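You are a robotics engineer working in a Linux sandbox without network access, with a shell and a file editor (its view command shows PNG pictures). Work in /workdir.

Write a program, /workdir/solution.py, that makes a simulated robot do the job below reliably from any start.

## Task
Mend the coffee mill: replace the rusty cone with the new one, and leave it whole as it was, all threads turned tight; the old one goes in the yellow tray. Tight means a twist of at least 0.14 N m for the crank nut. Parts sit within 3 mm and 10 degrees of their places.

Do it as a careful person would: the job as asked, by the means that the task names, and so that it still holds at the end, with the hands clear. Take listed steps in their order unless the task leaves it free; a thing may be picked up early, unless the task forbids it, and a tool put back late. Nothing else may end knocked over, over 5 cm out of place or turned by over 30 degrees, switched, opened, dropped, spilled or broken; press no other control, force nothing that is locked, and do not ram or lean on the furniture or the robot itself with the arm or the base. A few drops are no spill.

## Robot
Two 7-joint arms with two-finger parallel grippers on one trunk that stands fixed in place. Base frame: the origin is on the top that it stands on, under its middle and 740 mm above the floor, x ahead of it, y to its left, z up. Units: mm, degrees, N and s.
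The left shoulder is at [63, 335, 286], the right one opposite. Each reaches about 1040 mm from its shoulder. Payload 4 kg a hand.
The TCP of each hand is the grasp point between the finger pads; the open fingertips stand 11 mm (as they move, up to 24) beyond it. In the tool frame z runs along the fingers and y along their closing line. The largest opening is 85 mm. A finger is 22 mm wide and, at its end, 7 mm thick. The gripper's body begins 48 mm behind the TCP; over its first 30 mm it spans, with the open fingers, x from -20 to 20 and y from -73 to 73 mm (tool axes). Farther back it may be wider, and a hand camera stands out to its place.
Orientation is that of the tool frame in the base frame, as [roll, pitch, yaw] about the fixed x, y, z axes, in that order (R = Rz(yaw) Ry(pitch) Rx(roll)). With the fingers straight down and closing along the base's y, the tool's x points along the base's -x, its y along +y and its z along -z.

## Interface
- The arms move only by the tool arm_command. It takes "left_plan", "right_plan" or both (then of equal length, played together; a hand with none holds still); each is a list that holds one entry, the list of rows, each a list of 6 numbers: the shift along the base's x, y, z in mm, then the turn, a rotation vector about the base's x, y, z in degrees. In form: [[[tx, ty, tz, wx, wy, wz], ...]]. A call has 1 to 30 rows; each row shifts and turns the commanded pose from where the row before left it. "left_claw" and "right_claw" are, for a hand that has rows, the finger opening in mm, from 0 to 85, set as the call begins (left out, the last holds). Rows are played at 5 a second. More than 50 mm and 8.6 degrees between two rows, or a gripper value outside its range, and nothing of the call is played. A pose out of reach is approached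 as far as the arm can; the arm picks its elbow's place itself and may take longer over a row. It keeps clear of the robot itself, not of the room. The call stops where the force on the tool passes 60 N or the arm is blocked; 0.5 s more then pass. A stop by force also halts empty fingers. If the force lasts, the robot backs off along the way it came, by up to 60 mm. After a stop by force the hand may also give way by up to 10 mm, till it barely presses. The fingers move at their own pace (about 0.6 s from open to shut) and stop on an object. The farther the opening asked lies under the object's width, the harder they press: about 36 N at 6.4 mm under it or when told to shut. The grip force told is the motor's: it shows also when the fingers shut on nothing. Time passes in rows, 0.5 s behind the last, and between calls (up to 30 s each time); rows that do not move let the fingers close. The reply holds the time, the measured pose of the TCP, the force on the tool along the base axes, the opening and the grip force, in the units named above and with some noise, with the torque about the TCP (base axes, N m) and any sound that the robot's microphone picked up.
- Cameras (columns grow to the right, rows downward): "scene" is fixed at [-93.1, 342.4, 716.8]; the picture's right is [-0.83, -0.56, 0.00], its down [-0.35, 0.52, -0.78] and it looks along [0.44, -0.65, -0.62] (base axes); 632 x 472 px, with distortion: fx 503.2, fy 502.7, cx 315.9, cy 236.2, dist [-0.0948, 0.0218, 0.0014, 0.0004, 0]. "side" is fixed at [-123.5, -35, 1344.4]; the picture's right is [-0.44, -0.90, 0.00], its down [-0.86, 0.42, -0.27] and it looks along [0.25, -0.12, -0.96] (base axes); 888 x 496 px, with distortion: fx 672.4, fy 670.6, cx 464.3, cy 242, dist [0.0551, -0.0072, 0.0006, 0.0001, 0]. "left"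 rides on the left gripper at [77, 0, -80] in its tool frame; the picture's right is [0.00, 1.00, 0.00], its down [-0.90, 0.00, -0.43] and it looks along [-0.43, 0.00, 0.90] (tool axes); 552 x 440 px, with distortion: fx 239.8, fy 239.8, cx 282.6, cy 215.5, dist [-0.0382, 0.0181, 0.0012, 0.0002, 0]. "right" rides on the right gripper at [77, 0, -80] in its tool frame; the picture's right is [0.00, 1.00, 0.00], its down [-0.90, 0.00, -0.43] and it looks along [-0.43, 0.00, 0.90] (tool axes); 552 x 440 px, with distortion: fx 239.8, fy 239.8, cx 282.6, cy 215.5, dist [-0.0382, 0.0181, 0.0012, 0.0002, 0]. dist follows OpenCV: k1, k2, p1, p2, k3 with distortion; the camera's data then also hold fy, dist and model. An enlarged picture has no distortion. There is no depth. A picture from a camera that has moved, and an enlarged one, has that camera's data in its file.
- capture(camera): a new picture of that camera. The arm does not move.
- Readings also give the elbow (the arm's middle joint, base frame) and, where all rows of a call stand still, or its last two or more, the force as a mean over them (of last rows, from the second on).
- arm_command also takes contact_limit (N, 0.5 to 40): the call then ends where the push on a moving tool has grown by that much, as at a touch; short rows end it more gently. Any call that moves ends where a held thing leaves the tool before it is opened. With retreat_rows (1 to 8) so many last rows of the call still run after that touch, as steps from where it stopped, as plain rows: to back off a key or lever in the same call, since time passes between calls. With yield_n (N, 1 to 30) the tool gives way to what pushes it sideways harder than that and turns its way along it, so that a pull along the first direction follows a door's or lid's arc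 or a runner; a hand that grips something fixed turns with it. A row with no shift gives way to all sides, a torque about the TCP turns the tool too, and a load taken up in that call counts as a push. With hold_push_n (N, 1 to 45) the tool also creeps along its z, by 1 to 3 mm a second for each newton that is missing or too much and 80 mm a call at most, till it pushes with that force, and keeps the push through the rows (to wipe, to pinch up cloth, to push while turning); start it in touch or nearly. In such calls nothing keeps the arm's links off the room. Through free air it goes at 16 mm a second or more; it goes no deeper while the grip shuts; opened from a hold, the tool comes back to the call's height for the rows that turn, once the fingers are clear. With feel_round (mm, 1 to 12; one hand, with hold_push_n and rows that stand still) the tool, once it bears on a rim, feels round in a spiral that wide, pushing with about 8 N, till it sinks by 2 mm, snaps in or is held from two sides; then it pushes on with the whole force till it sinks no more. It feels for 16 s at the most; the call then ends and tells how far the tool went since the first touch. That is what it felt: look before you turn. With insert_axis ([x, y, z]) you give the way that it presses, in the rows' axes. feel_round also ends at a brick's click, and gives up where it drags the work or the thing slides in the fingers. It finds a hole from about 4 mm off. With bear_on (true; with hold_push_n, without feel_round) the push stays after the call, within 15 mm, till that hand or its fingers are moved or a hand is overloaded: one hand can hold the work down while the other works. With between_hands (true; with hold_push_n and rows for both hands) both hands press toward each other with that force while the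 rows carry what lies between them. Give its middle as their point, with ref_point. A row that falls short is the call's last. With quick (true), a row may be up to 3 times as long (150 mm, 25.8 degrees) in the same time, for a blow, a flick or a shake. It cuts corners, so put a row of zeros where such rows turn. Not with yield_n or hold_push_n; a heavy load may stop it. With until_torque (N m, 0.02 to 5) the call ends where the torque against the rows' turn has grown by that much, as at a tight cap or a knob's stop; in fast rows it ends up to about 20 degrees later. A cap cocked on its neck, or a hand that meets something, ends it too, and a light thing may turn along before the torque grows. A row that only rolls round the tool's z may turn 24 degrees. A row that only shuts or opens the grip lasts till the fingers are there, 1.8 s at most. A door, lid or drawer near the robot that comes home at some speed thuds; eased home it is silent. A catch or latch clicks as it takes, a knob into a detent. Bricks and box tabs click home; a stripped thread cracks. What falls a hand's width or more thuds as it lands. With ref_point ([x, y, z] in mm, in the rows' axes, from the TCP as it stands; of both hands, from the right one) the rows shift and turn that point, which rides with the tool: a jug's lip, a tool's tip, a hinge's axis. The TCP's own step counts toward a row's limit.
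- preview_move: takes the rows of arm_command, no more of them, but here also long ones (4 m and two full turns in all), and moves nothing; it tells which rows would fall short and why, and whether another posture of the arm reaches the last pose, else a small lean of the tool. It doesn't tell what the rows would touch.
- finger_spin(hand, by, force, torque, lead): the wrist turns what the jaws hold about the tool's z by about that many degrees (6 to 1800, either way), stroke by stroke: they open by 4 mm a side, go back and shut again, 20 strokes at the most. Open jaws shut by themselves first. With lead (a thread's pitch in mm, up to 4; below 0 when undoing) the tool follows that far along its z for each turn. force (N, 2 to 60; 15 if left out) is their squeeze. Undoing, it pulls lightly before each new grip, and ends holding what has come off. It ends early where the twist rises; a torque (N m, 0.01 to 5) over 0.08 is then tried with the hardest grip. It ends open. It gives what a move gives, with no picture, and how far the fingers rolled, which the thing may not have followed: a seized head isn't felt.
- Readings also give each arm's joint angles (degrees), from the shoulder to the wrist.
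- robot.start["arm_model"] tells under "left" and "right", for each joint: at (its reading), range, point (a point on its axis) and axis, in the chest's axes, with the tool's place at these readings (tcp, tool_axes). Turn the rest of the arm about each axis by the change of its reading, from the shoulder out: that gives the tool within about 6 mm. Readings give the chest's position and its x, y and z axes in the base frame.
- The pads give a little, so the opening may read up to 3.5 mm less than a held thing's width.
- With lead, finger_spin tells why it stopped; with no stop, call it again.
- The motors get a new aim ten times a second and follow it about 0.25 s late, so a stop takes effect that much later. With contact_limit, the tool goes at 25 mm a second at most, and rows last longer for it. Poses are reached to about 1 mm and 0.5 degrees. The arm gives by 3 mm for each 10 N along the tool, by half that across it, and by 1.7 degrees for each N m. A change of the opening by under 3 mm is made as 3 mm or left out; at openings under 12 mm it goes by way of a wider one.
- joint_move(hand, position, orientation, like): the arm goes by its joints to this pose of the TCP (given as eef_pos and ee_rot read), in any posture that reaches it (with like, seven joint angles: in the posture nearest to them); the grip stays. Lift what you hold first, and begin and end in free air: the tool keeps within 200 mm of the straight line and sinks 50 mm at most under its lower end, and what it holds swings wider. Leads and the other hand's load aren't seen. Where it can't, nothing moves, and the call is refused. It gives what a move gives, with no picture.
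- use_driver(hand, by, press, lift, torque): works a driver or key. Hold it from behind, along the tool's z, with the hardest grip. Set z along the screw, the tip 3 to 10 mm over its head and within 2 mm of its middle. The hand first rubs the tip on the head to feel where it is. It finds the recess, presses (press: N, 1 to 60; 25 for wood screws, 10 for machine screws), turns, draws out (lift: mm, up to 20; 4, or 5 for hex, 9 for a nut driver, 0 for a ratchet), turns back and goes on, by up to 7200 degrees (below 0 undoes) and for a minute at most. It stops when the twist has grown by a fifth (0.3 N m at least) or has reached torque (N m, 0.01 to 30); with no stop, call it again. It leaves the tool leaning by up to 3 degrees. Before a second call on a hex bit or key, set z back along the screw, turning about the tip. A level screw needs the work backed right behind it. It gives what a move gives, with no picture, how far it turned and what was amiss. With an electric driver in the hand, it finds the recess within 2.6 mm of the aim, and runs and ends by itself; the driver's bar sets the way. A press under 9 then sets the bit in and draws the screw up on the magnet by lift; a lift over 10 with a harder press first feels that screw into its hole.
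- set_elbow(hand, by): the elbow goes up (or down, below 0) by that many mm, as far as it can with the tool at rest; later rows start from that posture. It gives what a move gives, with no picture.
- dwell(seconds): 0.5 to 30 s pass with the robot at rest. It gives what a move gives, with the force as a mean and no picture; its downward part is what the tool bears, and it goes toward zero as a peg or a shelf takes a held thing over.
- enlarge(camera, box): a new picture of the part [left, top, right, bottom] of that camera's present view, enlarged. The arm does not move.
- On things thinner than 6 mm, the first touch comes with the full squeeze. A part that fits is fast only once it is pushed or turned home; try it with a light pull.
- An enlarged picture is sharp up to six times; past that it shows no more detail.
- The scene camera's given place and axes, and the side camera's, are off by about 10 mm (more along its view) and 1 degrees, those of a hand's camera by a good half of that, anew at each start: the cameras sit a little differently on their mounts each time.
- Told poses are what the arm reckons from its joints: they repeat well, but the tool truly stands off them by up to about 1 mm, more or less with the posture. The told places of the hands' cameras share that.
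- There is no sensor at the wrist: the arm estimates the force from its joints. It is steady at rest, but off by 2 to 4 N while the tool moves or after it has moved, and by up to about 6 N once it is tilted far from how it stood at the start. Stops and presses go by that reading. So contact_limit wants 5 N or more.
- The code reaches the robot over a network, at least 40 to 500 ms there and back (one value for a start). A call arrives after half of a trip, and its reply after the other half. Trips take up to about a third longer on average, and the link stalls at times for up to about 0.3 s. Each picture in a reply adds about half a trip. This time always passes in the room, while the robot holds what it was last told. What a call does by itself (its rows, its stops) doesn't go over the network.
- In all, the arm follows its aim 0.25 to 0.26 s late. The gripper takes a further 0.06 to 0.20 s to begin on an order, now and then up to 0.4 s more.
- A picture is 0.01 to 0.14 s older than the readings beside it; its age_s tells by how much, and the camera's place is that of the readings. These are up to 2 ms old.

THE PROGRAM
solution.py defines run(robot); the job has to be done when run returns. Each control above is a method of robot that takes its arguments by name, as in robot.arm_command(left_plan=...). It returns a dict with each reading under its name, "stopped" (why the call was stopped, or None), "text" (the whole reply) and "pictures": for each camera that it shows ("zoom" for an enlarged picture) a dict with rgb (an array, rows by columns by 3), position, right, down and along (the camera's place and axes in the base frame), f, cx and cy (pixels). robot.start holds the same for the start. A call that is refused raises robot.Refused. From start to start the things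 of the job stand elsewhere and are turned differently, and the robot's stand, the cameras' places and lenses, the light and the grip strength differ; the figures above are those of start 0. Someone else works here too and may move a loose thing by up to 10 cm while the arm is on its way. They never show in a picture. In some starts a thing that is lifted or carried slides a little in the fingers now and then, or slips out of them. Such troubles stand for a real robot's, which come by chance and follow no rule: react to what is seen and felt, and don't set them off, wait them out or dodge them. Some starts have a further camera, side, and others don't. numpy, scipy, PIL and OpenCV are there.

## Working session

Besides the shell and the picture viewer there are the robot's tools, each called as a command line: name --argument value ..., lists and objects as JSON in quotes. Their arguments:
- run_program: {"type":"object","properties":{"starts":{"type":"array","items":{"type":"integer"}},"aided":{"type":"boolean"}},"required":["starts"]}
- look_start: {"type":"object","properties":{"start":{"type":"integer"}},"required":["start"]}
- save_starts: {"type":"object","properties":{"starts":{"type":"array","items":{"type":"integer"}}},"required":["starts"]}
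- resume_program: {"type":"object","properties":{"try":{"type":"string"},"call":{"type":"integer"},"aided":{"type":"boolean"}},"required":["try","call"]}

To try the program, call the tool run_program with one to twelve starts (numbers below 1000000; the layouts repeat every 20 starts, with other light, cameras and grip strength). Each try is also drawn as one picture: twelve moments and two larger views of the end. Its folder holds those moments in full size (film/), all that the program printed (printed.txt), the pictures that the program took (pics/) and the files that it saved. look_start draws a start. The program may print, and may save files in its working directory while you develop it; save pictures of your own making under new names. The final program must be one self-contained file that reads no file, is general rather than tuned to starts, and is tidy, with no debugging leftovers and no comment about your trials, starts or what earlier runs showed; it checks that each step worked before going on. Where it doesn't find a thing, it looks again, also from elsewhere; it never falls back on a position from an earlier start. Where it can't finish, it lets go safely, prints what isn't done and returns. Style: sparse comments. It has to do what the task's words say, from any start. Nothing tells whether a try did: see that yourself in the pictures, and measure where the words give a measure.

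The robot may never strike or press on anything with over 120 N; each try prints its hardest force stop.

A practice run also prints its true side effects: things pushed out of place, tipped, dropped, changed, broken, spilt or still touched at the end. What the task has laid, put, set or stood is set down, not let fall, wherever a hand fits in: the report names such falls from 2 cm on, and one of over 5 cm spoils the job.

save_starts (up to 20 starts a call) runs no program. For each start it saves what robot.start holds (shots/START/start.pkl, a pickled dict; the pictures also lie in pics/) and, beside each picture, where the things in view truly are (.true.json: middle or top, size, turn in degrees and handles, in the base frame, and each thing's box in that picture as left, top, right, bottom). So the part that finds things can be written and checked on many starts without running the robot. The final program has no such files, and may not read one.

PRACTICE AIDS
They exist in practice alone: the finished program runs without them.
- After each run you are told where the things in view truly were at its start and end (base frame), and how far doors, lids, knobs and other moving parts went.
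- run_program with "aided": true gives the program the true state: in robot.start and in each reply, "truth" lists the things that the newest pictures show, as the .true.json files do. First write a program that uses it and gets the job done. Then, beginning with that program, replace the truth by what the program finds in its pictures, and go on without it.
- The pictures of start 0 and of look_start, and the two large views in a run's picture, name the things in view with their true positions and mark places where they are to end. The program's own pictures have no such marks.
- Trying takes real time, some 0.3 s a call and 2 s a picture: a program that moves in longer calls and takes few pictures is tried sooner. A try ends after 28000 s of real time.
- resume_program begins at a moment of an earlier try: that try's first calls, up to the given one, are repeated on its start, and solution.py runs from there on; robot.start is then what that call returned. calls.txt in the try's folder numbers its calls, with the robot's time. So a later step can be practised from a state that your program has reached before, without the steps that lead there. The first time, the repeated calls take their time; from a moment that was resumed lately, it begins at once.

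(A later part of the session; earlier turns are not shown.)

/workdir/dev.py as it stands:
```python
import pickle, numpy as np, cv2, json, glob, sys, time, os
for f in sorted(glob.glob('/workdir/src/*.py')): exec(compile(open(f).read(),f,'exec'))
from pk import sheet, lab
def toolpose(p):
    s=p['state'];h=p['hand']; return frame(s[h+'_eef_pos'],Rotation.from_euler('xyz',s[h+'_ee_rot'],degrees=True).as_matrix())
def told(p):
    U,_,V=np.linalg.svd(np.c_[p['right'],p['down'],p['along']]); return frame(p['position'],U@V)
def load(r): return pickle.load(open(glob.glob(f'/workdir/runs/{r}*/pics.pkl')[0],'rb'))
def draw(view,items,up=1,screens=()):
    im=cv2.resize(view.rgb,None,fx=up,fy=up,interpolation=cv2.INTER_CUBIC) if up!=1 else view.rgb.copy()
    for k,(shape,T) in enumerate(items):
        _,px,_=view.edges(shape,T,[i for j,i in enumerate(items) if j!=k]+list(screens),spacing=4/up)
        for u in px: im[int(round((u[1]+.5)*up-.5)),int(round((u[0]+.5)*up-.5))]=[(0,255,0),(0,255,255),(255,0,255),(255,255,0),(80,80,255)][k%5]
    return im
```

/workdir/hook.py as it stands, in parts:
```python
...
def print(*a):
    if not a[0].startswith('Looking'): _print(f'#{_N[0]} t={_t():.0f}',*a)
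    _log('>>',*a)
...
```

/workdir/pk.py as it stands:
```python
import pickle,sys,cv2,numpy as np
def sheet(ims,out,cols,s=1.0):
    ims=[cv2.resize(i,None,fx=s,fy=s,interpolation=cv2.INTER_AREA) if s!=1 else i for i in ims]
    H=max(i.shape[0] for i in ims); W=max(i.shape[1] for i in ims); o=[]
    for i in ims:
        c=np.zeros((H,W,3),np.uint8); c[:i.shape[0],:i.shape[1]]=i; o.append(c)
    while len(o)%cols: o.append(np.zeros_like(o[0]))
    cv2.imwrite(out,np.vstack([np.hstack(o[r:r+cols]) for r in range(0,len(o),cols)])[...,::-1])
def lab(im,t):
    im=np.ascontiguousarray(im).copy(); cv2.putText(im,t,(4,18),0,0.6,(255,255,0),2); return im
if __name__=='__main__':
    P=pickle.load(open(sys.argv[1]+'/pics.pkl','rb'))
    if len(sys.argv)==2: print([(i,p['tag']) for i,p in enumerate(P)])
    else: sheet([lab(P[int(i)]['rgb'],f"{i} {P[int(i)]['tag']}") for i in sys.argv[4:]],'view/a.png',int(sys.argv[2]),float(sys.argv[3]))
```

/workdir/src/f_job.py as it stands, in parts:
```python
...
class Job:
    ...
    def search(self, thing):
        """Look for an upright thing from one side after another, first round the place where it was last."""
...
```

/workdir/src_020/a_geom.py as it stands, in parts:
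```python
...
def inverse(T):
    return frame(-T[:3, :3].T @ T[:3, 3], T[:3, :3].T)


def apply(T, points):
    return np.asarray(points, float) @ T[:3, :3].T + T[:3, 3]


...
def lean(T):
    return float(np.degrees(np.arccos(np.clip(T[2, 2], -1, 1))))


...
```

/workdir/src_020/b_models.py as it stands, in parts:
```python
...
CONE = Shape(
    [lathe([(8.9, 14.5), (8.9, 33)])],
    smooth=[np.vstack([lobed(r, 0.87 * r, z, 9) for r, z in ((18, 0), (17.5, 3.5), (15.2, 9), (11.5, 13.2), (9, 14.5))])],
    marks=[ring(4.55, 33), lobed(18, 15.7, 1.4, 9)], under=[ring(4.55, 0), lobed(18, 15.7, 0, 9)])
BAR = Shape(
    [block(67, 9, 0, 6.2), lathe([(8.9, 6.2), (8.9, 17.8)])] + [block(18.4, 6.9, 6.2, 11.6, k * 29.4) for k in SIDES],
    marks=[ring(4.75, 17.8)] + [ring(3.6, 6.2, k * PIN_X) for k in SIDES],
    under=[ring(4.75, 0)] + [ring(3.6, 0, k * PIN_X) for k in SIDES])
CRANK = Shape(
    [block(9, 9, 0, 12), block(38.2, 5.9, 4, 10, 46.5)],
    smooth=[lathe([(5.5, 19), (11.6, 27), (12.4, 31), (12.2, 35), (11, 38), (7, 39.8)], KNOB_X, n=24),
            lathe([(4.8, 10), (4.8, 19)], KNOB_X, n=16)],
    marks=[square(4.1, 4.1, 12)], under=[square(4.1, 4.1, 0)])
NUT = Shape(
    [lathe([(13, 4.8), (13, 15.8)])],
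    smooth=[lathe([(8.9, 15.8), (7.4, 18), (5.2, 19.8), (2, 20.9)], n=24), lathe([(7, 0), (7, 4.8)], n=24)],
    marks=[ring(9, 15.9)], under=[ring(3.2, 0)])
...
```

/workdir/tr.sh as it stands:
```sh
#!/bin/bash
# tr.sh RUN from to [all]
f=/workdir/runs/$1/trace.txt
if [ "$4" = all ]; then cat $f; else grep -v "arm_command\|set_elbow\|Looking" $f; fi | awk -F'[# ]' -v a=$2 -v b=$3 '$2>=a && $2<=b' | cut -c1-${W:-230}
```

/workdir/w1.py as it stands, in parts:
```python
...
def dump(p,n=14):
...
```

```bash
cd /workdir; cat > h1.py <<'EOF'
from dev import *
import re
SH={'crank':CRANK,'bridge bar':BAR,'crank nut':NUT,'new cone':CONE,'rusty cone':CONE}
rows=[]
for d in sorted(glob.glob('runs/019*')+glob.glob('runs/02[01]*')):
    if not os.path.exists(d+'/rec.pkl'): continue
    R=[r for r in pickle.load(open(d+'/rec.pkl','rb'))['rec'] if ' hold ' in r['tag']]
    L={l.split()[0][1:]:l for l in open(d+'/trace.txt') if ' hold ' in l and 'ok=' in l}
    for r in R:
        n,T=r['items'][0]; l=L[r['tag'].split()[0]]
        sh,tu=[np.array(x.split(),float) for x in re.findall(r'\[([-0-9. e+]+)\]',l)[:2]]
        t=r['truth'].get({'crank':'mill crank'}.get(n,n))
        if not t: continue
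        tool_=r['tool']; c=np.array(t['centre']); m=SH[n].middle
        e=(apply(T,m)-c)@tool_[:3,:3]
        held=inverse(tool_)@T
        rows.append(dict(d=d[5:],n=n,e=e,sh=sh,tu=tu,lean=lean(T),tl=t['tilt'],r=r,held=held,c=c))
pickle.dump(rows,open('holds.pkl','wb'))
for n in SH:
    print(n)
    for x in rows:
        if x['n']==n and x['lean']<12 and np.abs(x['e']).max()<20 and not (n=='crank' and x['d'] in('021_start41','021_start48','019_start8') and int(x['r']['tag'].split()[0])>366):
            print(f"  {x['d'][2]}{x['d'][9:]:>3}#{x['r']['tag'].split()[0]:4} e{x['e'][0]:5.1f}{x['e'][1]:5.1f}{x['e'][2]:5.1f} sh{x['sh'][0]:5.1f}{x['sh'][2]:5.1f}"+(f" l{x['lean']:.0f}/{x['tl']}{'c' if x['held'][0,0]>0 else 'f'}" if n=='crank' else ''),end=' |')
    print()
EOF
python h1.py
```

```text
crank
  9  1#188  e -0.0  0.3  0.4 sh -0.6 -0.9 l10/9f |  9  1#193  e -0.2 -0.6  0.5 sh  0.3 -0.3 l3/3f |  9  1#325  e  0.7 -0.2 -0.5 sh  0.5 -1.0 l0/1f |  9  5#197  e -0.5  0.1  0.4 sh -1.0 -0.2 l8/9f |  9  5#311  e -0.5  0.5 -0.9 sh -0.1 -0.6 l0/1f |  9  8#193  e -0.6  0.5  0.3 sh -0.4 -1.1 l9/9f |  9  8#198  e  0.6 -0.4  0.6 sh  0.3 -0.3 l3/3f |  0  2#187  e -1.7 -0.4  2.2 sh -2.2  0.7 l9/9f |  0  2#448  e  0.4  0.1  0.3 sh  0.6 -0.5 l0/0f |  0  3#193  e -0.7  0.2  0.1 sh -1.4  0.0 l8/10f |  0  4#177  e -0.4  0.7  0.6 sh -1.1  0.2 l8/9f |  0  4#331  e -0.6 -0.1 -0.2 sh  0.2 -0.4 l0/1f |  0  5#204  e  1.1  0.0 -1.2 sh -0.2 -1.8 l8/9f |  0  6#612  e  0.5 -1.0 -0.7 sh  0.1  0.0 l3/3f |  0  6#636  e  0.2  0.5 -0.2 sh  0.1 -1.3 l3/2f |  0  6#754  e  0.3 -0.4  0.4 sh  0.0 -0.5 l1/0f |  0  7#186  e -0.5  0.3 -1.2 sh -0.8 -0.3 l7/9f |  0  7#404  e -0.1 -0.4 -0.2 sh  0.1 -0.4 l0/1f |  1 40#205  e  0.2  0.3  0.1 sh -1.1 -0.5 l8/10f |  1 40#336  e  0.4 -0.2  0.2 sh  0.2 -0.4 l0/1f |  1 41#192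  e -0.3 -1.1 -0.3 sh -0.5 -1.1 l9/9f |  1 41#363  e  1.3 -0.3 -0.8 sh  1.6 -2.3 l1/1f |  1 42#196  e -0.4  0.0  0.5 sh -1.1 -0.0 l8/9f |  1 42#329  e  0.6  0.2 -0.4 sh  0.0 -0.9 l0/1f |  1 43#188  e -0.3 -0.3  2.0 sh -0.9 -0.0 l10/10f |  1 43#301  e  1.0 -0.8 -0.0 sh  0.1 -0.2 l1/1f |  1 44#177  e -0.6 -1.0  1.0 sh -1.1 -0.6 l9/9f |  1 44#280  e  0.8 -0.3 -0.9 sh  0.3 -0.5 l1/1f |  1 45#169  e  0.2 -0.0  0.9 sh  0.0 -1.6 l10/10f |  1 45#319  e  1.4 -0.5  0.3 sh  0.8 -0.5 l0/1f |  1 46#195  e  0.1 -0.4  0.9 sh -0.9 -0.4 l9/10f |  1 46#368  e  1.3 -0.2 -1.6 sh -0.5 -0.3 l2/4f |  1 47#215  e  0.8  1.1 -0.8 sh  0.6 -2.6 l9/10f |  1 47#364  e -0.2  0.5  0.1 sh -0.5 -0.4 l1/1f |  1 48#199  e  0.1 -0.1 -0.9 sh  0.6 -2.0 l9/9f |  1 48#317  e  1.1 -0.0 -2.3 sh  0.9 -1.6 l1/1f |  1 48#326  e  2.1 -0.3 -2.2 sh  0.1 -0.2 l0/0f |  1 48#335  e  2.2 -0.2 -2.1 sh  0.1 -0.1 l0/0f |  1 48#344  e  2.2  0.3 -2.4 sh  0.0 -0.1 l0/0f |  1 48#353  e  2.3  0.3 -1.6 sh  0.1 -0.1 l0/0f |  1 48#362  e  1.7  0.3 -2.6 sh  0.0 -0.1 l0/0f |  1 49#187  e -0.6  0.6  1.2 sh -1.8  0.1 l8/9f |  1 49#307  e  0.4 -0.6 -1.6 sh  0.5 -0.8 l1/1f |  1 50#202  e -0.1 -0.0  0.2 sh -1.2 -0.3 l8/9f |  1 50#336  e  0.9 -0.5  0.3 sh -0.1 -0.4 l1/1f |  1 51#200  e -2.1 -0.7  1.2 sh  0.7 -0.7 l3/5f |  1 51#328  e  0.7 -0.2  0.1 sh  0.6 -1.2 l0/0f |
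bridge bar
  9  1#215  e  0.8 -0.2  0.5 sh -0.1 -0.2 |  9  1#302  e  0.4 -0.4 -0.4 sh  0.4 -0.5 |  9  5#219  e  0.7 -0.9  0.9 sh -0.2  0.4 |  9  5#289  e  0.4  0.7  0.8 sh -0.6  0.5 |  9  8#219  e  0.3 -0.4  0.9 sh -0.1  1.2 |  9  8#287  e -0.3 -0.3  1.4 sh -0.4  0.5 |  0  2#253  e -0.1  0.3  0.6 sh -0.4  0.1 |  0  2#401  e  0.7 -0.4  0.5 sh -0.1  0.1 |  0  3#215  e  0.6 -0.6  0.8 sh -0.1 -0.1 |  0  3#322  e  0.2 -0.1  1.1 sh -0.1  0.2 |  0  4#199  e  0.2  0.6  0.3 sh  0.2 -0.3 |  0  4#310  e -0.4 -0.3  0.2 sh -0.2  0.1 |  0  5#263  e  0.1 -0.6  0.8 sh -0.3  0.8 |  0  6#300  e -0.2  0.4  1.1 sh  0.1 -0.4 |  0  6#401  e -0.8  0.6  1.7 sh -0.5 -0.5 |  0  7#357  e  0.7 -0.2  1.6 sh  0.2  0.5 |  0  7#379  e  0.5  0.1 -0.0 sh -0.4  0.4 |  1 40#226  e  0.6  0.1 -0.1 sh -0.1 -0.2 |  1 40#314  e -0.1 -0.3  0.9 sh -0.2  0.1 |  1 41#214  e  1.1  0.4 -1.4 sh  0.2 -0.3 |  1 41#340  e  0.9 -0.4 -0.5 sh -0.0 -0.7 |  1 42#217  e -0.0 -0.1  0.9 sh  0.2  0.2 |  1 42#309  e  0.3 -0.2  0.3 sh -0.0 -0.0 |  1 43#210  e  0.8  0.2  0.4 sh -0.1  0.1 |  1 43#276  e -0.1 -0.4  0.7 sh  0.1  0.5 |  1 44#198  e  1.1 -0.6  0.2 sh  0.1 -0.3 |  1 44#259  e  0.5  0.1  1.0 sh -0.5  1.2 |  1 45#192  e  0.1 -0.5  0.9 sh -0.4  0.0 |  1 45#296  e  0.4 -0.3  0.3 sh -0.4  0.3 |  1 46#253  e -0.2  0.3 -0.3 sh  0.6  1.8 |  1 46#344  e  0.2  0.1  0.5 sh  0.1  0.4 |  1 47#238  e -0.2  0.9  1.2 sh -0.0 -0.1 |  1 47#341  e  1.3  0.6  1.0 sh -0.3  0.4 |  1 48#222  e  0.6 -0.5 -0.9 sh  0.1 -0.7 |  1 48#289  e  0.4  0.5 -0.4 sh -0.1 -0.8 |  1 49#213  e  0.5 -0.2  0.7 sh  0.3  0.2 |  1 49#283  e  0.6  0.7 -0.2 sh  0.1  0.1 |  1 50#228  e -0.0  0.1  1.1 sh -0.1  0.4 |  1 50#315  e -0.8 -0.1  0.7 sh -0.4  0.8 |  1 51#222  e  0.5  0.2 -0.2 sh  0.1 -0.4 |  1 51#308  e  0.5 -0.1 -0.6 sh  0.3 -0.2 |
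crank nut
  9  1#165  e  0.5 -0.2 -1.0 sh -0.5 -1.1 |  9  1#346  e  1.2 -0.4 -0.9 sh  0.1 -0.7 |  9  5#175  e  0.1 -0.3  0.2 sh -0.0 -1.4 |  9  5#331  e  1.2  0.3  0.5 sh  0.2 -0.3 |  9  8#171  e  0.2 -0.1  0.5 sh -0.5 -1.7 |  9  8#1339 e  1.0  0.2 -0.2 sh -0.3 -0.2 |  0  2#162  e  0.6 -0.1 -1.0 sh  0.2 -1.1 |  0  2#476  e  0.6 -0.6 -0.2 sh  0.1 -0.3 |  0  3#170  e  0.7 -0.5  0.0 sh  0.1 -1.0 |  0  4#154  e  0.8  0.3 -0.7 sh -0.6 -1.3 |  0  4#397  e -0.3  0.1 -0.8 sh -0.4 -0.1 |  0  4#420  e -0.1  0.9 -0.6 sh  0.6 -0.8 |  0  6#170  e  0.1 -0.1  0.6 sh -0.4 -2.1 |  0  6#776  e  0.3  0.6  0.2 sh  0.0  0.1 |  0  7#162  e -0.2  0.1  0.0 sh -0.5 -1.8 |  1 40#175  e  0.4 -0.5 -1.0 sh  0.3 -3.0 |  1 40#180  e  0.6  0.1 -0.6 sh  0.1 -0.1 |  1 40#361  e  0.9  0.0  0.0 sh -0.2 -0.5 |  1 41#168  e  0.5 -0.2 -1.3 sh  0.6 -1.7 |  1 42#172  e  0.3 -0.2  0.6 sh -0.2 -0.7 |  1 42#355  e  1.9 -0.1 -1.0 sh  0.7 -0.8 |  1 43#167  e -0.3 -0.3  0.7 sh -0.9 -1.6 |  1 43#325  e  0.2 -0.6 -0.3 sh  0.2 -0.4 |  1 44#154  e  1.4 -0.4 -1.7 sh  0.5 -2.6 |  1 44#300  e  1.7 -0.0 -1.7 sh  0.9 -0.9 |  1 45#148  e  0.6  0.1 -0.9 sh -0.2 -0.3 |  1 45#339  e  1.2  0.1 -0.0 sh  0.5 -0.2 |  1 46#166  e  0.9  0.1  0.0 sh -1.0 -4.2 |  1 46#171  e  0.3  0.3 -0.1 sh  0.2 -0.3 |  1 46#390  e  1.0 -0.0 -0.2 sh -0.1 -0.2 |  1 47#419  e  0.2  0.8  0.1 sh -0.7  0.2 |  1 47#443  e -0.3  0.7  0.1 sh  0.2 -1.0 |  1 48#178  e  0.2 -0.2 -0.1 sh -0.2 -1.4 |  1 49#164  e  0.7  0.0 -0.4 sh  0.1 -2.2 |  1 49#328  e -0.2  0.1 -0.3 sh  0.4 -0.9 |  1 50#176  e -0.7  0.5  0.5 sh -0.1 -1.1 |  1 50#359  e  0.7 -0.2 -0.1 sh -0.1 -0.0 |  1 51#174  e  1.2 -0.2 -1.4 sh  0.2 -1.3 |  1 51#431  e  0.9 -0.1 -0.5 sh  0.3 -1.0 |
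new cone
  9  1#282  e -0.3 -0.2  0.5 sh -0.6  0.4 |  9  5#266  e -0.7 -0.4  0.3 sh -1.2  0.6 |  9  8#265  e -0.7 -0.1 -0.0 sh -1.3  0.8 |  0  2#319  e -1.2  0.1  0.8 sh -0.7  0.6 |  0  2#350  e -0.9  0.4  0.8 sh -0.6  0.7 |  0  3#299  e -0.2  0.2  0.7 sh -0.7  0.5 |  0  4#289  e -1.2  0.1  1.4 sh -0.5 -0.4 |  0  6#362  e  0.3 -0.7  0.9 sh -0.6  0.8 |  0  7#314  e -0.8 -0.8  0.6 sh -0.3  0.4 |  0  7#335  e -0.5  0.1  0.6 sh -1.0  0.7 |  1 40#292  e  0.6 -0.6  1.0 sh -0.9  0.5 |  1 41#314  e  0.1 -0.7  0.2 sh -0.7  0.7 |  1 42#261  e  1.2 -0.4 -1.4 sh -1.1  0.4 |  1 42#284  e  0.3 -0.2  0.3 sh -0.6  0.6 |  1 43#254  e  0.4 -0.1  0.9 sh -0.6  0.6 |  1 44#239  e -0.3  0.2  0.9 sh -0.9  0.7 |  1 45#272  e -0.0 -0.6  0.7 sh -0.4  1.0 |  1 46#324  e -0.1 -0.2  1.0 sh -0.6  0.7 |  1 47#292  e -1.4  0.3 -0.2 sh  0.2  0.5 |  1 47#314  e  1.7  1.4 -0.0 sh -0.1  0.4 |  1 48#268  e -0.9 -0.7  1.2 sh -0.8  0.5 |  1 49#259  e  0.1  0.4  0.9 sh -0.4  0.3 |  1 50#269  e  0.2 -0.1  0.7 sh -0.7  0.5 |  1 50#291  e  0.2 -0.5  0.7 sh -0.8  0.5 |  1 51#286  e -0.3 -0.7  0.7 sh -0.4  0.1 |
rusty cone
  9  1#237  e -0.7  0.8  0.7 sh -0.9  1.0 |  9  1#260  e -0.1 -0.2  0.3 sh -0.3  0.1 |  9  5#240  e -1.8  1.1  3.4 sh -2.3  5.7 |  9  5#245  e -2.5  1.0  3.3 sh -0.3  0.3 |  9  8#243  e  0.0  0.1  2.0 sh -0.6  0.4 |  0  2#276  e  0.0 -0.5  1.2 sh -0.7  0.5 |  0  3#278  e -0.7 -1.0  1.6 sh -0.7 -0.0 |  0  4#220  e  0.1  0.3  0.5 sh -1.0  0.7 |  0  6#321  e -1.3 -0.3  2.4 sh -1.1  0.6 |  0  6#341  e  1.0 -0.8  1.9 sh -1.2  1.2 |  0  7#291  e -0.6  0.5  0.9 sh -0.8  1.4 |  1 40#249  e -0.5  0.2  0.7 sh -0.8  0.7 |  1 40#270  e  0.2 -0.2  0.5 sh -0.7  0.5 |  1 41#239  e -0.2 -0.7  0.1 sh -0.9  0.6 |  1 41#260  e -0.3 -0.3  0.7 sh -1.1 -0.1 |  1 42#241  e -0.6 -1.1  1.1 sh -0.8  0.8 |  1 43#231  e -0.5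  0.9  1.1 sh -0.5  0.5 |  1 44#219  e  0.3 -0.6  1.4 sh -0.6  0.7 |  1 45#214  e -0.8 -0.3  2.1 sh -1.6  0.8 |  1 46#275  e -1.7  0.1  3.3 sh -2.5  9.2 |  1 46#280  e -0.7  0.2  2.7 sh  0.4 -0.4 |  1 46#304  e  0.8  0.6  0.6 sh -0.2  0.3 |  1 47#259  e  2.2  1.0 -3.1 sh  2.2  1.1 |  1 47#267  e  2.1  1.5 -1.7 sh -0.7  1.1 |  1 48#245  e  0.2  0.0 -0.1 sh -0.3  0.6 |  1 49#235  e  0.1  0.7  0.6 sh -0.9  0.8 |  1 50#249  e -0.1 -0.2  1.9 sh -1.4  0.9 |  1 51#243  e  0.4  0.6 -0.0 sh -0.6  0.1 |  1 51#263  e -0.6  0.3  0.6 sh -0.8  0.5 |
```

```bash
cd /workdir; sed -n '372,377p' runs/021_start41/calls.txt | cut -c1-200; grep -l feel_round *.py src_0*/* 2>/dev/null; grep -n "feel_round" src_017/*.py src_015/*.py | cut -c1-220; W=230 ./tr.sh 021_start47 150 200 all | grep -v preview | sed 's/arm_command //; s/ el \[.*q7/ q7/' | head -48
```

```text
372 627.4 s enlarge
373 628.9 s arm_command
374 630.3 s arm_command
375 631.8 s arm_command
376 633.0 s arm_command
377 633.4 s preview_move
#150 t=206    right {'right_plan': 1} [182.2, 108.4, 168.3] [179.9, -0.1, 74.3] F [1.0, -0.9, 0.3] M 0.16 w 38.8 q7 -4.2  []
#151 t=207    right {'right_plan': 1} [182.9, 110.1, 167.0] [179.9, -0.1, 74.3] F [1.1, -0.3, 0.6] M 0.14 w 38.8 q7 -4.2  []
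#153 t=208    right {'right_plan': 6, 'contact_limit': 10} [183.0, 109.8, 145.1] [179.9, 0.0, 74.3] F [0.2, -0.5, 0.9] M -0.03 w 38.8 q7 -4.5  []
#153 t=210 nut 120.31 TRUE [182.0, 110.0, 130.0] y-167.0 t0
#154 t=210    right {'right_plan': 1, 'right_claw': 39.0} [183.0, 110.0, 145.6] [179.9, -0.1, 74.3] F [0.3, -0.4, 1.0] M -0.05 w 38.8 q7 -4.5  []
#155 t=210    right {'right_plan': 5} [183.8, 108.4, 145.3] [179.7, 0.0, -20.5] F [1.6, 0.1, -0.7] M -0.03 w 38.8 q7 -55.4  []
#156 t=213    right {'right_plan': 1} [183.2, 110.1, 145.6] [179.7, -0.1, -20.5] F [1.9, 0.8, -1.1] M -0.04 w 38.8 q7 -55.6  []
#157 t=214    right {'right_plan': 1} [182.7, 108.9, 145.1] [179.7, -0.1, -20.5] F [1.9, 0.5, -1.2] M -0.01 w 38.8 q7 -55.5  []
#158 t=215    right {'right_plan': 1} [182.5, 109.3, 146.5] [179.7, -0.1, -20.5] F [2.2, 0.7, -1.5] M -0.04 w 38.8 q7 -55.6  []
#159 t=216    right {'right_plan': 1, 'right_claw': 0.0} [183.6, 108.6, 146.2] [179.6, -0.1, -20.5] F [3.1, -0.4, -1.2] M 0.02 w 26.4 q7 -55.6  []
#160 t=217    right {'right_plan': 10} [182.6, 110.0, 150.4] [179.5, -0.2, 169.7] F [-1.7, -1.4, 2.2] M -0.13 w 24.9 q7 48.4  []
#161 t=220    right {'right_plan': 5} [183.0, 108.6, 150.9] [179.9, 0.0, 169.3] F [1.4, -0.9, 0.0] M -0.11 w 24.9 q7 48.2  []
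#162 t=222    right {'right_plan': 1} [182.9, 108.7, 150.8] [179.8, 0.0, 169.3] F [1.5, -2.4, 6.2] M -0.1 w 24.9 q7 48.2  []
#163 t=222    right {'right_plan': 1, 'right_claw': 39.0} [182.8, 108.6, 150.8] [179.9, -0.1, 169.3] F [1.0, -0.9, 0.0] M -0.1 w 38.8 q7 48.2  []
#164 t=224    right {'right_plan': 9} [182.7, 109.3, 147.5] [180.0, 0.0, -20.5] F [0.9, -0.8, -0.5] M 0.02 w 38.8 q7 -55.4  []
#165 t=227    right {'right_plan': 1} [183.3, 109.4, 147.5] [179.9, 0.0, -20.8] F [1.2, -0.6, 0.3] M 0.03 w 38.8 q7 -55.6  []
#166 t=228    right {'right_plan': 1} [181.6, 108.4, 146.1] [179.9, -0.1, -20.8] F [1.5, 0.0, -0.2] M 0.09 w 38.8 q7 -55.7  []
#167 t=228    right {'right_plan': 1} [183.5, 110.4, 147.3] [179.9, 0.0, -20.8] F [1.6, -1.1, -0.2] M 0.1 w 38.8 q7 -55.7  []
#168 t=229    right {'right_plan': 1, 'right_claw': 0.0} [182.8, 108.8, 147.0] [179.7, 0.0, -20.8] F [0.8, -3.9, 1.0] M 0.03 w 4.8 q7 -55.7  []
#168 t=230 >> Trouble: the fingers did not close on the nut.
#170 t=230    right {'right_plan': 20, 'right_claw': 39.0} [183.2, 109.5, 197.0] [179.9, -0.1, 74.7] F [1.2, 0.1, 0.8] M 0.02 w 38.8 q7 21.3  []
#171 t=235 examine mill q=0.63 col=0.94 (182.4,108.9,-0.8 y-10.1 l0.0) from (182.8,109.0,-0.5 y-10.1 l0.0) TRUE [182.0, 110.0, 63.0] y-10.0 t0
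#172 t=235    right {'right_plan': 1} [183.2, 109.7, 168.4] [179.9, -0.1, 74.6] F [2.2, -0.6, 0.1] M 0.01 w 38.8 q7 23.4  []
#173 t=236    right {'right_plan': 1} [181.4, 108.8, 168.3] [179.9, -0.2, 74.6] F [2.3, -1.6, 1.2] M 0.04 w 38.8 q7 23.2  []
#174 t=237    right {'right_plan': 1} [183.0, 108.5, 168.4] [179.9, -0.1, 74.6] F [2.7, -1.3, 1.1] M 0.03 w 38.8 q7 23.4  []
#175 t=238 >> Trouble: the nut is not on the shaft.
#175 t=238 >> Looking for the crank nut.
#177 t=238    right {'right_plan': 9, 'right_claw': 85.0} [208.3, 124.9, 205.8] [-179.9, 0.0, 30.0] F [2.0, 0.9, -1.3] M -0.08 w 85.1 q7 -14.6  []
#178 t=241    set_elbow right {'by': 200} [208.7, 124.5, 205.7] [-179.9, 0.0, 30.1] F [2.6, 0.4, 0.3] M -0.07 w 85.1 q7 -26.8  ['right hand out of reach, approached as far as the arm can: row 1']
#183 t=242 hunt crank nut 0.00 488 (214.9,-2.2,0.8 y-45.5 l1.9) [214.8  -2.5  11.3] TRUE [214.0, -2.0, 10.0] y34.0 t0
#185 t=242    right {'right_plan': 23, 'right_claw': 85.0} [156.1, 124.5, 206.2] [179.9, 0.1, 149.9] F [1.5, 0.8, -0.1] M -0.05 w 85.1 q7 71.7  []
#190 t=255 hunt crank nut 0.64 488 (214.2,-2.9,-0.5 y-38.5 l2.2) [214.3  -3.2   9.9] TRUE [214.0, -2.0, 10.0] y34.0 t0
#192 t=255    right {'right_plan': 29, 'right_claw': 85.0} [245.0, -3.0, 155.6] [-179.8, 0.1, 0.3] F [-0.1, 0.1, 0.2] M -0.1 w 85.1 q7 -40.3  []
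#197 t=268 hunt crank nut 1.23 488 (214.8,-2.6,0.2 y-38.6 l1.2) [214.7  -2.8  10.7] TRUE [214.0, -2.0, 10.0] y34.0 t0
#197 t=268 plan crank (182.4,108.9,101.2 y-100.1 l0.0) right kind (0, 0, 180) at [ 0.   0.  16.1] w 18 33 picktilt 0 aside (520.8,-77.2,0.5 y-160.0 l3.0) puttilt 3
#199 t=268    right {'right_plan': 15, 'right_claw': 33.0} [182.2, 109.0, 195.9] [-179.9, 0.1, 79.4] F [1.7, 2.1, 0.1] M -0.06 w 32.5 q7 12.8  []
#200 t=284 examine mill q=0.64 col=0.94 (182.6,109.0,-0.7 y-10.2 l0.0) from (182.4,108.9,-0.8 y-10.1 l0.0) TRUE [182.0, 110.0, 63.0] y-10.0 t0
#200 t=284 plan crank (182.6,109.0,101.3 y-100.1 l0.0) right kind (0, 0, 180) at [ 0.   0.  16.1] w 18 33 picktilt 0 aside (520.9,-77.0,0.5 y-160.0 l3.0) puttilt 3
```

```bash
cd /workdir; cat > /tmp/p.py <<'EOF'
import re,glob
for d in sorted(glob.glob('/workdir/runs/021*')):
    L=[l for l in open(d+'/trace.txt') if 'arm_command' in l]
    out=[]
    for a,b,c in zip(L,L[1:],L[2:]):
        if "plan': 10}" in b and "plan': 5}" in c and "claw': 0.0" in a:
            z=[float(re.search(r'\} \[[^,]*,[^,]*, ([-0-9.]*)\]',x).group(1)) for x in (a,b,c)]
            f=re.search(r'F \[[^,]*,[^,]*, ([-0-9.]*)\]',c).group(1); w=re.search(r' w ([0-9.]*)',c).group(1)
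            out.append(f'{z[0]:.1f}{z[1]-z[0]:+.1f}{z[2]-z[1]:+.1f} F{f} w{w}')
    print(d[-2:],' | '.join(out))
EOF
python /tmp/p.py;  W=250 ./tr.sh 021_start47 364 412 all | grep -v preview | sed 's/arm_command //; s/ el \[.*q7/ q7/' | sed -n '6,50p' | cut -c1-200
```

```text
40 147.5+1.2+2.3 F-1.5 w24.8 | 146.1+1.4+3.5 F-1.4 w24.8
41 146.0+0.1+0.0 F-11.5 w25.0 | 147.1+0.4+0.0 F-9.3 w25.0 | 147.1+1.1+3.9 F-1.6 w25.0
42 146.6+0.0+0.0 F-11.1 w24.8 | 146.2+0.6+4.0 F-2.5 w24.8
43 145.5-0.2+0.0 F-13.1 w24.8 | 146.9+1.8+2.6 F-1.5 w24.8
44 145.0+0.1+0.0 F-8.9 w24.9 | 146.4+1.5+3.6 F-1.5 w24.9
45 145.9+0.2+5.2 F-1.9 w24.8
46 145.3+2.1+2.9 F-0.2 w24.7
47 146.2+4.2+0.5 F0.0 w24.9
48 146.2+1.3+3.7 F-0.5 w24.8
49 145.4-0.5+0.0 F-12.8 w24.9 | 146.6+0.8+3.8 F-0.9 w24.9
50 144.9-0.1+0.1 F-10.9 w24.8 | 144.9+0.2+0.0 F-11.7 w24.8 | 145.1+0.9+4.1 F-1.2 w24.8
51 146.9+0.5+0.0 F-7.0 w25.0 | 147.5+0.3+0.0 F-7.5 w25.0 | 147.6+0.8+3.4 F-2.1 w25.0
#369 t=508 examine crank q=0.38 col=0.93 (182.9,107.8,101.5 y-100.1 l0.0) from (182.3,109.0,101.5 y-100.1 l0.0) TRUE [175.0, 69.0, 118.0] y-100.0 t6
#369 t=508 plan crank nut (214.8,-2.6,0.2 y-38.6 l1.2) right kind (0, 0, 0) at [ 0.   0.  15.8] w 26.5 42 picktilt 1 mill (182.3,109.0,120.5 y4.8 l0.0) puttilt 0
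#371 t=508    right {'right_plan': 22, 'right_claw': 42.0} [213.3, -3.7, 96.4] [-179.0, -0.3, -23.4] F [1.4, 0.1, 0.1] M 0.07 w 42.4 q7 -57.6  []
#372 t=516 relook crank nut [  0.63 251.2 ] (214.6,-2.6,0.5 y-38.2 l2.4) TRUE [214.0, -2.0, 10.0] y34.0 t0
#372 t=516 plan crank nut (214.6,-2.6,0.5 y-38.2 l2.4) right kind (0, 0, 0) at [ 0.   0.  15.8] w 26.5 42 picktilt 2 mill (182.3,109.0,120.5 y4.8 l0.0) puttilt 0
#373 t=516    right {'right_plan': 1, 'right_claw': 42.0} [211.5, -3.7, 96.5] [-178.3, -1.2, -23.0] F [1.8, -0.2, -0.6] M 0.03 w 42.4 q7 -57.3  []
#374 t=519    right {'right_plan': 2} [212.7, -3.5, 54.5] [-178.4, -1.2, -23.0] F [-0.1, -1.3, -1.8] M 0.02 w 42.4 q7 -51.7  []
#375 t=520 relook crank nut [  0.57 256.6 ] (214.8,-2.6,0.9 y-37.5 l1.4) TRUE [214.0, -2.0, 10.0] y34.0 t0
#376 t=520    right {'right_plan': 1} [214.0, -3.3, 55.2] [-178.8, -0.2, -22.5] F [-0.4, -1.5, -1.5] M 0.03 w 42.4 q7 -50.3  []
#377 t=521    right {'right_plan': 7, 'contact_limit': 10} [213.9, -2.8, 46.7] [-178.3, 0.3, -22.1] F [-0.2, -1.5, 2.5] M 0.11 w 42.4 q7 -47.9 stopped in row 5 (right hand): the force on the tool chan
#378 t=522    right {'right_plan': 6} [213.4, -4.0, 95.7] [-179.3, -1.0, -22.6] F [1.2, -0.6, -0.3] M 0.11 w 42.4 q7 -57.7  []
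#378 t=524 >> Trouble: the fingers met something on the way to the crank nut.
#378 t=524 plan crank nut (214.8,-2.6,0.9 y-37.5 l1.4) right kind (0, 0, 0) at [ 0.   0.  15.8] w 26.5 42 picktilt 1 mill (182.3,109.0,120.5 y4.8 l0.0) puttilt 0
#380 t=524    right {'right_plan': 3, 'right_claw': 42.0} [213.5, -5.4, 97.4] [-178.7, -0.5, -22.6] F [1.9, -1.2, -0.4] M 0.01 w 42.4 q7 -57.0  []
#381 t=528 relook crank nut [  0.64 251.9 ] (214.5,-3.1,0.3 y-37.0 l0.9) TRUE [214.0, -2.0, 10.0] y34.0 t0
#381 t=528 plan crank nut (214.5,-3.1,0.3 y-37.0 l0.9) right kind (0, 0, 0) at [ 0.   0.  15.8] w 26.5 42 picktilt 1 mill (182.3,109.0,120.5 y4.8 l0.0) puttilt 0
#382 t=528    right {'right_plan': 1, 'right_claw': 42.0} [213.3, -4.3, 96.7] [-179.2, -0.5, -22.1] F [1.6, -0.9, -1.0] M 0.0 w 42.4 q7 -56.9  []
#383 t=532    right {'right_plan': 2} [214.0, -4.3, 54.4] [-179.4, -0.6, -22.1] F [1.4, -0.5, -0.2] M 0.11 w 42.4 q7 -51.6  []
#384 t=533    right {'right_plan': 1} [213.4, -2.8, 54.6] [-179.3, -0.6, -22.1] F [1.7, -1.2, -0.2] M 0.08 w 42.4 q7 -51.8  []
#385 t=534 relook crank nut [  0.56 255.97] (214.6,-2.7,0.6 y-37.1 l1.3) TRUE [214.0, -2.0, 10.0] y34.0 t0
#386 t=534    right {'right_plan': 1} [213.6, -2.9, 55.7] [-178.8, -0.6, -22.1] F [2.3, -1.7, -0.3] M 0.01 w 42.4 q7 -51.5  []
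#387 t=534    right {'right_plan': 1} [213.9, -3.9, 54.0] [-178.8, -0.6, -22.1] F [1.9, -1.6, -0.2] M 0.02 w 42.4 q7 -51.2  []
#388 t=535    right {'right_plan': 1} [213.8, -4.0, 55.0] [-178.8, -0.6, -22.1] F [2.1, -1.6, -1.0] M 0.03 w 42.4 q7 -51.3  []
#389 t=536    right {'right_plan': 7, 'contact_limit': 10} [213.5, -3.5, 46.6] [-178.2, 0.1, -22.1] F [0.1, -2.0, 2.7] M 0.11 w 42.4 q7 -48.9 stopped in row 5 (right hand): the force on the tool chang
#390 t=538    right {'right_plan': 6} [213.6, -4.1, 95.3] [-179.5, -1.3, -22.5] F [1.5, -1.6, -0.3] M 0.06 w 42.4 q7 -58.7  []
#390 t=540 >> Trouble: the fingers met something on the way to the crank nut.
#390 t=540 plan crank nut (214.6,-2.7,0.6 y-37.1 l1.3) right kind (0, 0, 0) at [ 0.   0.  15.8] w 26.5 42 picktilt 1 mill (182.3,109.0,120.5 y34.8 l0.0) puttilt 0
#392 t=540    right {'right_plan': 8, 'right_claw': 42.0} [212.4, -4.9, 97.2] [-178.9, -0.3, -51.7] F [0.6, -2.7, -1.0] M -0.03 w 42.4 q7 -80.8  []
#393 t=544 relook crank nut [  0.72 254.02] (214.2,-3.2,0.1 y-37.3 l1.1) TRUE [214.0, -2.0, 10.0] y34.0 t0
#393 t=544 plan crank nut (214.2,-3.2,0.1 y-37.3 l1.1) right kind (0, 0, 0) at [ 0.   0.  15.8] w 26.5 42 picktilt 1 mill (182.3,109.0,120.5 y34.8 l0.0) puttilt 0
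#394 t=544    right {'right_plan': 1, 'right_claw': 42.0} [212.0, -2.2, 96.3] [-179.5, -1.1, -52.2] F [0.8, -2.0, -1.2] M -0.08 w 42.4 q7 -82.6  []
#395 t=547    right {'right_plan': 2} [212.9, -3.0, 54.4] [-179.5, -1.2, -52.1] F [2.9, -0.3, 0.2] M 0.12 w 42.4 q7 -77.0  []
#396 t=548 relook crank nut [  0.61 258.7 ] (214.1,-3.2,0.5 y-37.5 l0.4) TRUE [214.0, -2.0, 10.0] y34.0 t0
#397 t=548    right {'right_plan': 1} [213.4, -3.4, 55.1] [-179.8, -0.7, -52.2] F [2.7, -0.2, -0.4] M 0.1 w 42.4 q7 -76.4  []
#398 t=549    right {'right_plan': 7, 'contact_limit': 10} [213.0, -3.1, 48.4] [-179.7, 0.2, -52.0] F [1.3, -2.8, 1.4] M 0.14 w 42.4 q7 -74.2 stopped in row 5 (right hand): the force on the tool chang
#399 t=550    right {'right_plan': 6} [214.0, -2.6, 95.8] [179.8, -1.4, -52.5] F [0.6, -1.3, -0.5] M 0.0 w 42.4 q7 -83.5  []
#399 t=552 >> Trouble: the fingers met something on the way to the crank nut.
#399 t=552 plan crank nut (214.1,-3.2,0.5 y-37.5 l0.4) right kind (0, 0, 0) at [ 0.   0.  15.8] w 26.5 42 picktilt 0 mill (182.3,109.0,120.5 y-10.2 l0.0) puttilt 0
#401 t=552    right {'right_plan': 17, 'right_claw': 42.0} [213.9, -2.7, 96.0] [179.6, -0.1, 7.2] F [-0.5, -0.8, -1.2] M 0.05 w 42.4 q7 -34.1  []
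#402 t=558 relook crank nut [  0.69 250.89] (214.6,-2.7,0.9 y-37.3 l0.7) TRUE [214.0, -2.0, 10.0] y34.0 t0
#402 t=558 plan crank nut (214.6,-2.7,0.9 y-37.3 l0.7) right kind (0, 340, 0) at [-0.  -0.  15.8] w 26.5 34 picktilt 19 aside (442.3,-111.0,0.0 y-40.0 l0.0) puttilt 20
#403 t=558    right {'right_plan': 5, 'right_claw': 34.0} [243.0, -5.8, 91.7] [179.5, 19.7, -7.9] F [0.4, -0.5, -1.6] M -0.02 w 34.4 q7 -24.0  []
#404 t=563    right {'right_plan': 2} [229.5, -4.8, 51.9] [179.5, 19.7, -7.8] F [-0.1, 0.3, -0.7] M -0.09 w 34.4 q7 -20.7  []
#405 t=564    right {'right_plan': 1} [228.9, -3.6, 53.3] [179.6, 19.6, -7.8] F [-0.3, 0.1, -0.7] M -0.12 w 34.4 q7 -21.0  []
#406 t=564 relook crank nut [  0.65 244.45] (214.9,-2.9,0.7 y-37.6 l1.4) TRUE [214.0, -2.0, 10.0] y34.0 t0
```

```bash
cd /workdir; cat > solution.py <<'EOF'
def run(robot):
    print(robot.start['right_eef_pos'], robot.start['right_ee_rot'])
    r = robot.arm_command(right_plan=[[[0]*6]*2], hold_push_n=8, feel_round=3)
    print('\n'.join(l for l in r['text'].split('\n') if not l.startswith(('left','chest'))))
    r = robot.arm_command(right_plan=[[[0]*6]*2], right_claw=33)
    print(r['right_eef_pos'], r['right_wrist_force'])
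EOF
```

```text
(no output)
```

resume_program --try "021_start41" --call 375 --aided true

```text
start 41: the program ran to its end; ended at 639 s after 2 calls; force stops 0; side effects: none; picture: runs/022_start41/film.png
truly, at the start (base frame, mm): coffee mill middle [187.0, 28.0, 63.0], turned -80.0 degrees; new cone middle [265.0, 142.0, 17.0], turned -106.0 degrees; bridge bar middle [187.0, 28.0, 93.0], turned -80.0 degrees; mill crank middle [147.0, 21.0, 121.0], turned -170.0 degrees; crank nut middle [187.0, 28.0, 125.0], turned -80.0 degrees; rusty cone middle [187.0, 28.0, 67.0], turned -80.0 degrees; scrap top [264.0, -216.0, 4.0], turned -125.0 degrees; leaflet middle [494.0, -172.0, 133.0], turned -99.0 degrees; fondue lid middle [497.0, 242.0, 15.0], turned -90.0 degrees; yellow tray middle [264.0, -216.0, 11.0], turned -125.0 degrees; yellow fondue fork middle [476.0, 399.0, 15.0], turned 0.0 degrees; white fondue fork middle [512.0, 399.0, 15.0], turned 0.0 degrees; splash guard middle [622.0, 212.0, 12.0], turned -90.0 degrees; blue fondue fork middle [548.0, 399.0, 15.0], turned 0.0 degrees; green fondue fork middle [584.0, 399.0, 15.0], turned 0.0 degrees; fork rest middle [532.0, 392.0, 6.0], turned -90.0 degrees
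truly, at the end (base frame, mm): coffee mill middle [187.0, 28.0, 63.0], turned -80.0 degrees; new cone middle [187.0, 28.0, 67.0], turned -37.0 degrees; bridge bar middle [187.0, 28.0, 93.0], turned -80.0 degrees; mill crank middle [146.0, 22.0, 118.0], turned -170.0 degrees; crank nut middle [327.0, 68.0, 10.0], turned -41.0 degrees; rusty cone middle [265.0, -215.0, 21.0], turned -133.0 degrees; scrap top [264.0, -216.0, 4.0], turned -125.0 degrees; yellow tray middle [264.0, -216.0, 11.0], turned -125.0 degrees; leaflet middle [494.0, -172.0, 133.0], turned -99.0 degrees; fondue lid middle [497.0, 242.0, 15.0], turned -90.0 degrees
[184.3, 27.8, 150.2] [-179.1, 1.2, 9.8]
time: 636.7
right_eef_pos: [186.0, 28.0, 127.1]
right_ee_rot: [-179.3, 0.4, 9.8]
right_wrist_force: [-0.8, -0.2, -0.3]
right_mean force: [0.5, -0.89, 3.43]
right_moment: [-0.08, -0.35, -0.12]
right_grip_width: 17.9
right_gripper_force: 38.7
right_joint angles: [-81.3, -29.5, -135.4, 113.7, -28.9, 47.9, -28.1]
right_elbow: [11.9, -124.0, 650.2]
right joints allow a turn about the tool's z of: [110.0, -220.0]
the right tool went since the first touch: [1.8, 0.3, -23.0]
stopped in row 2 (right hand): it sank and bears again, or is held from two sides; the commanded pose is now the measured one
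[186.0, 28.0, 127.1] [-0.9, 0.1, -1.0]
```

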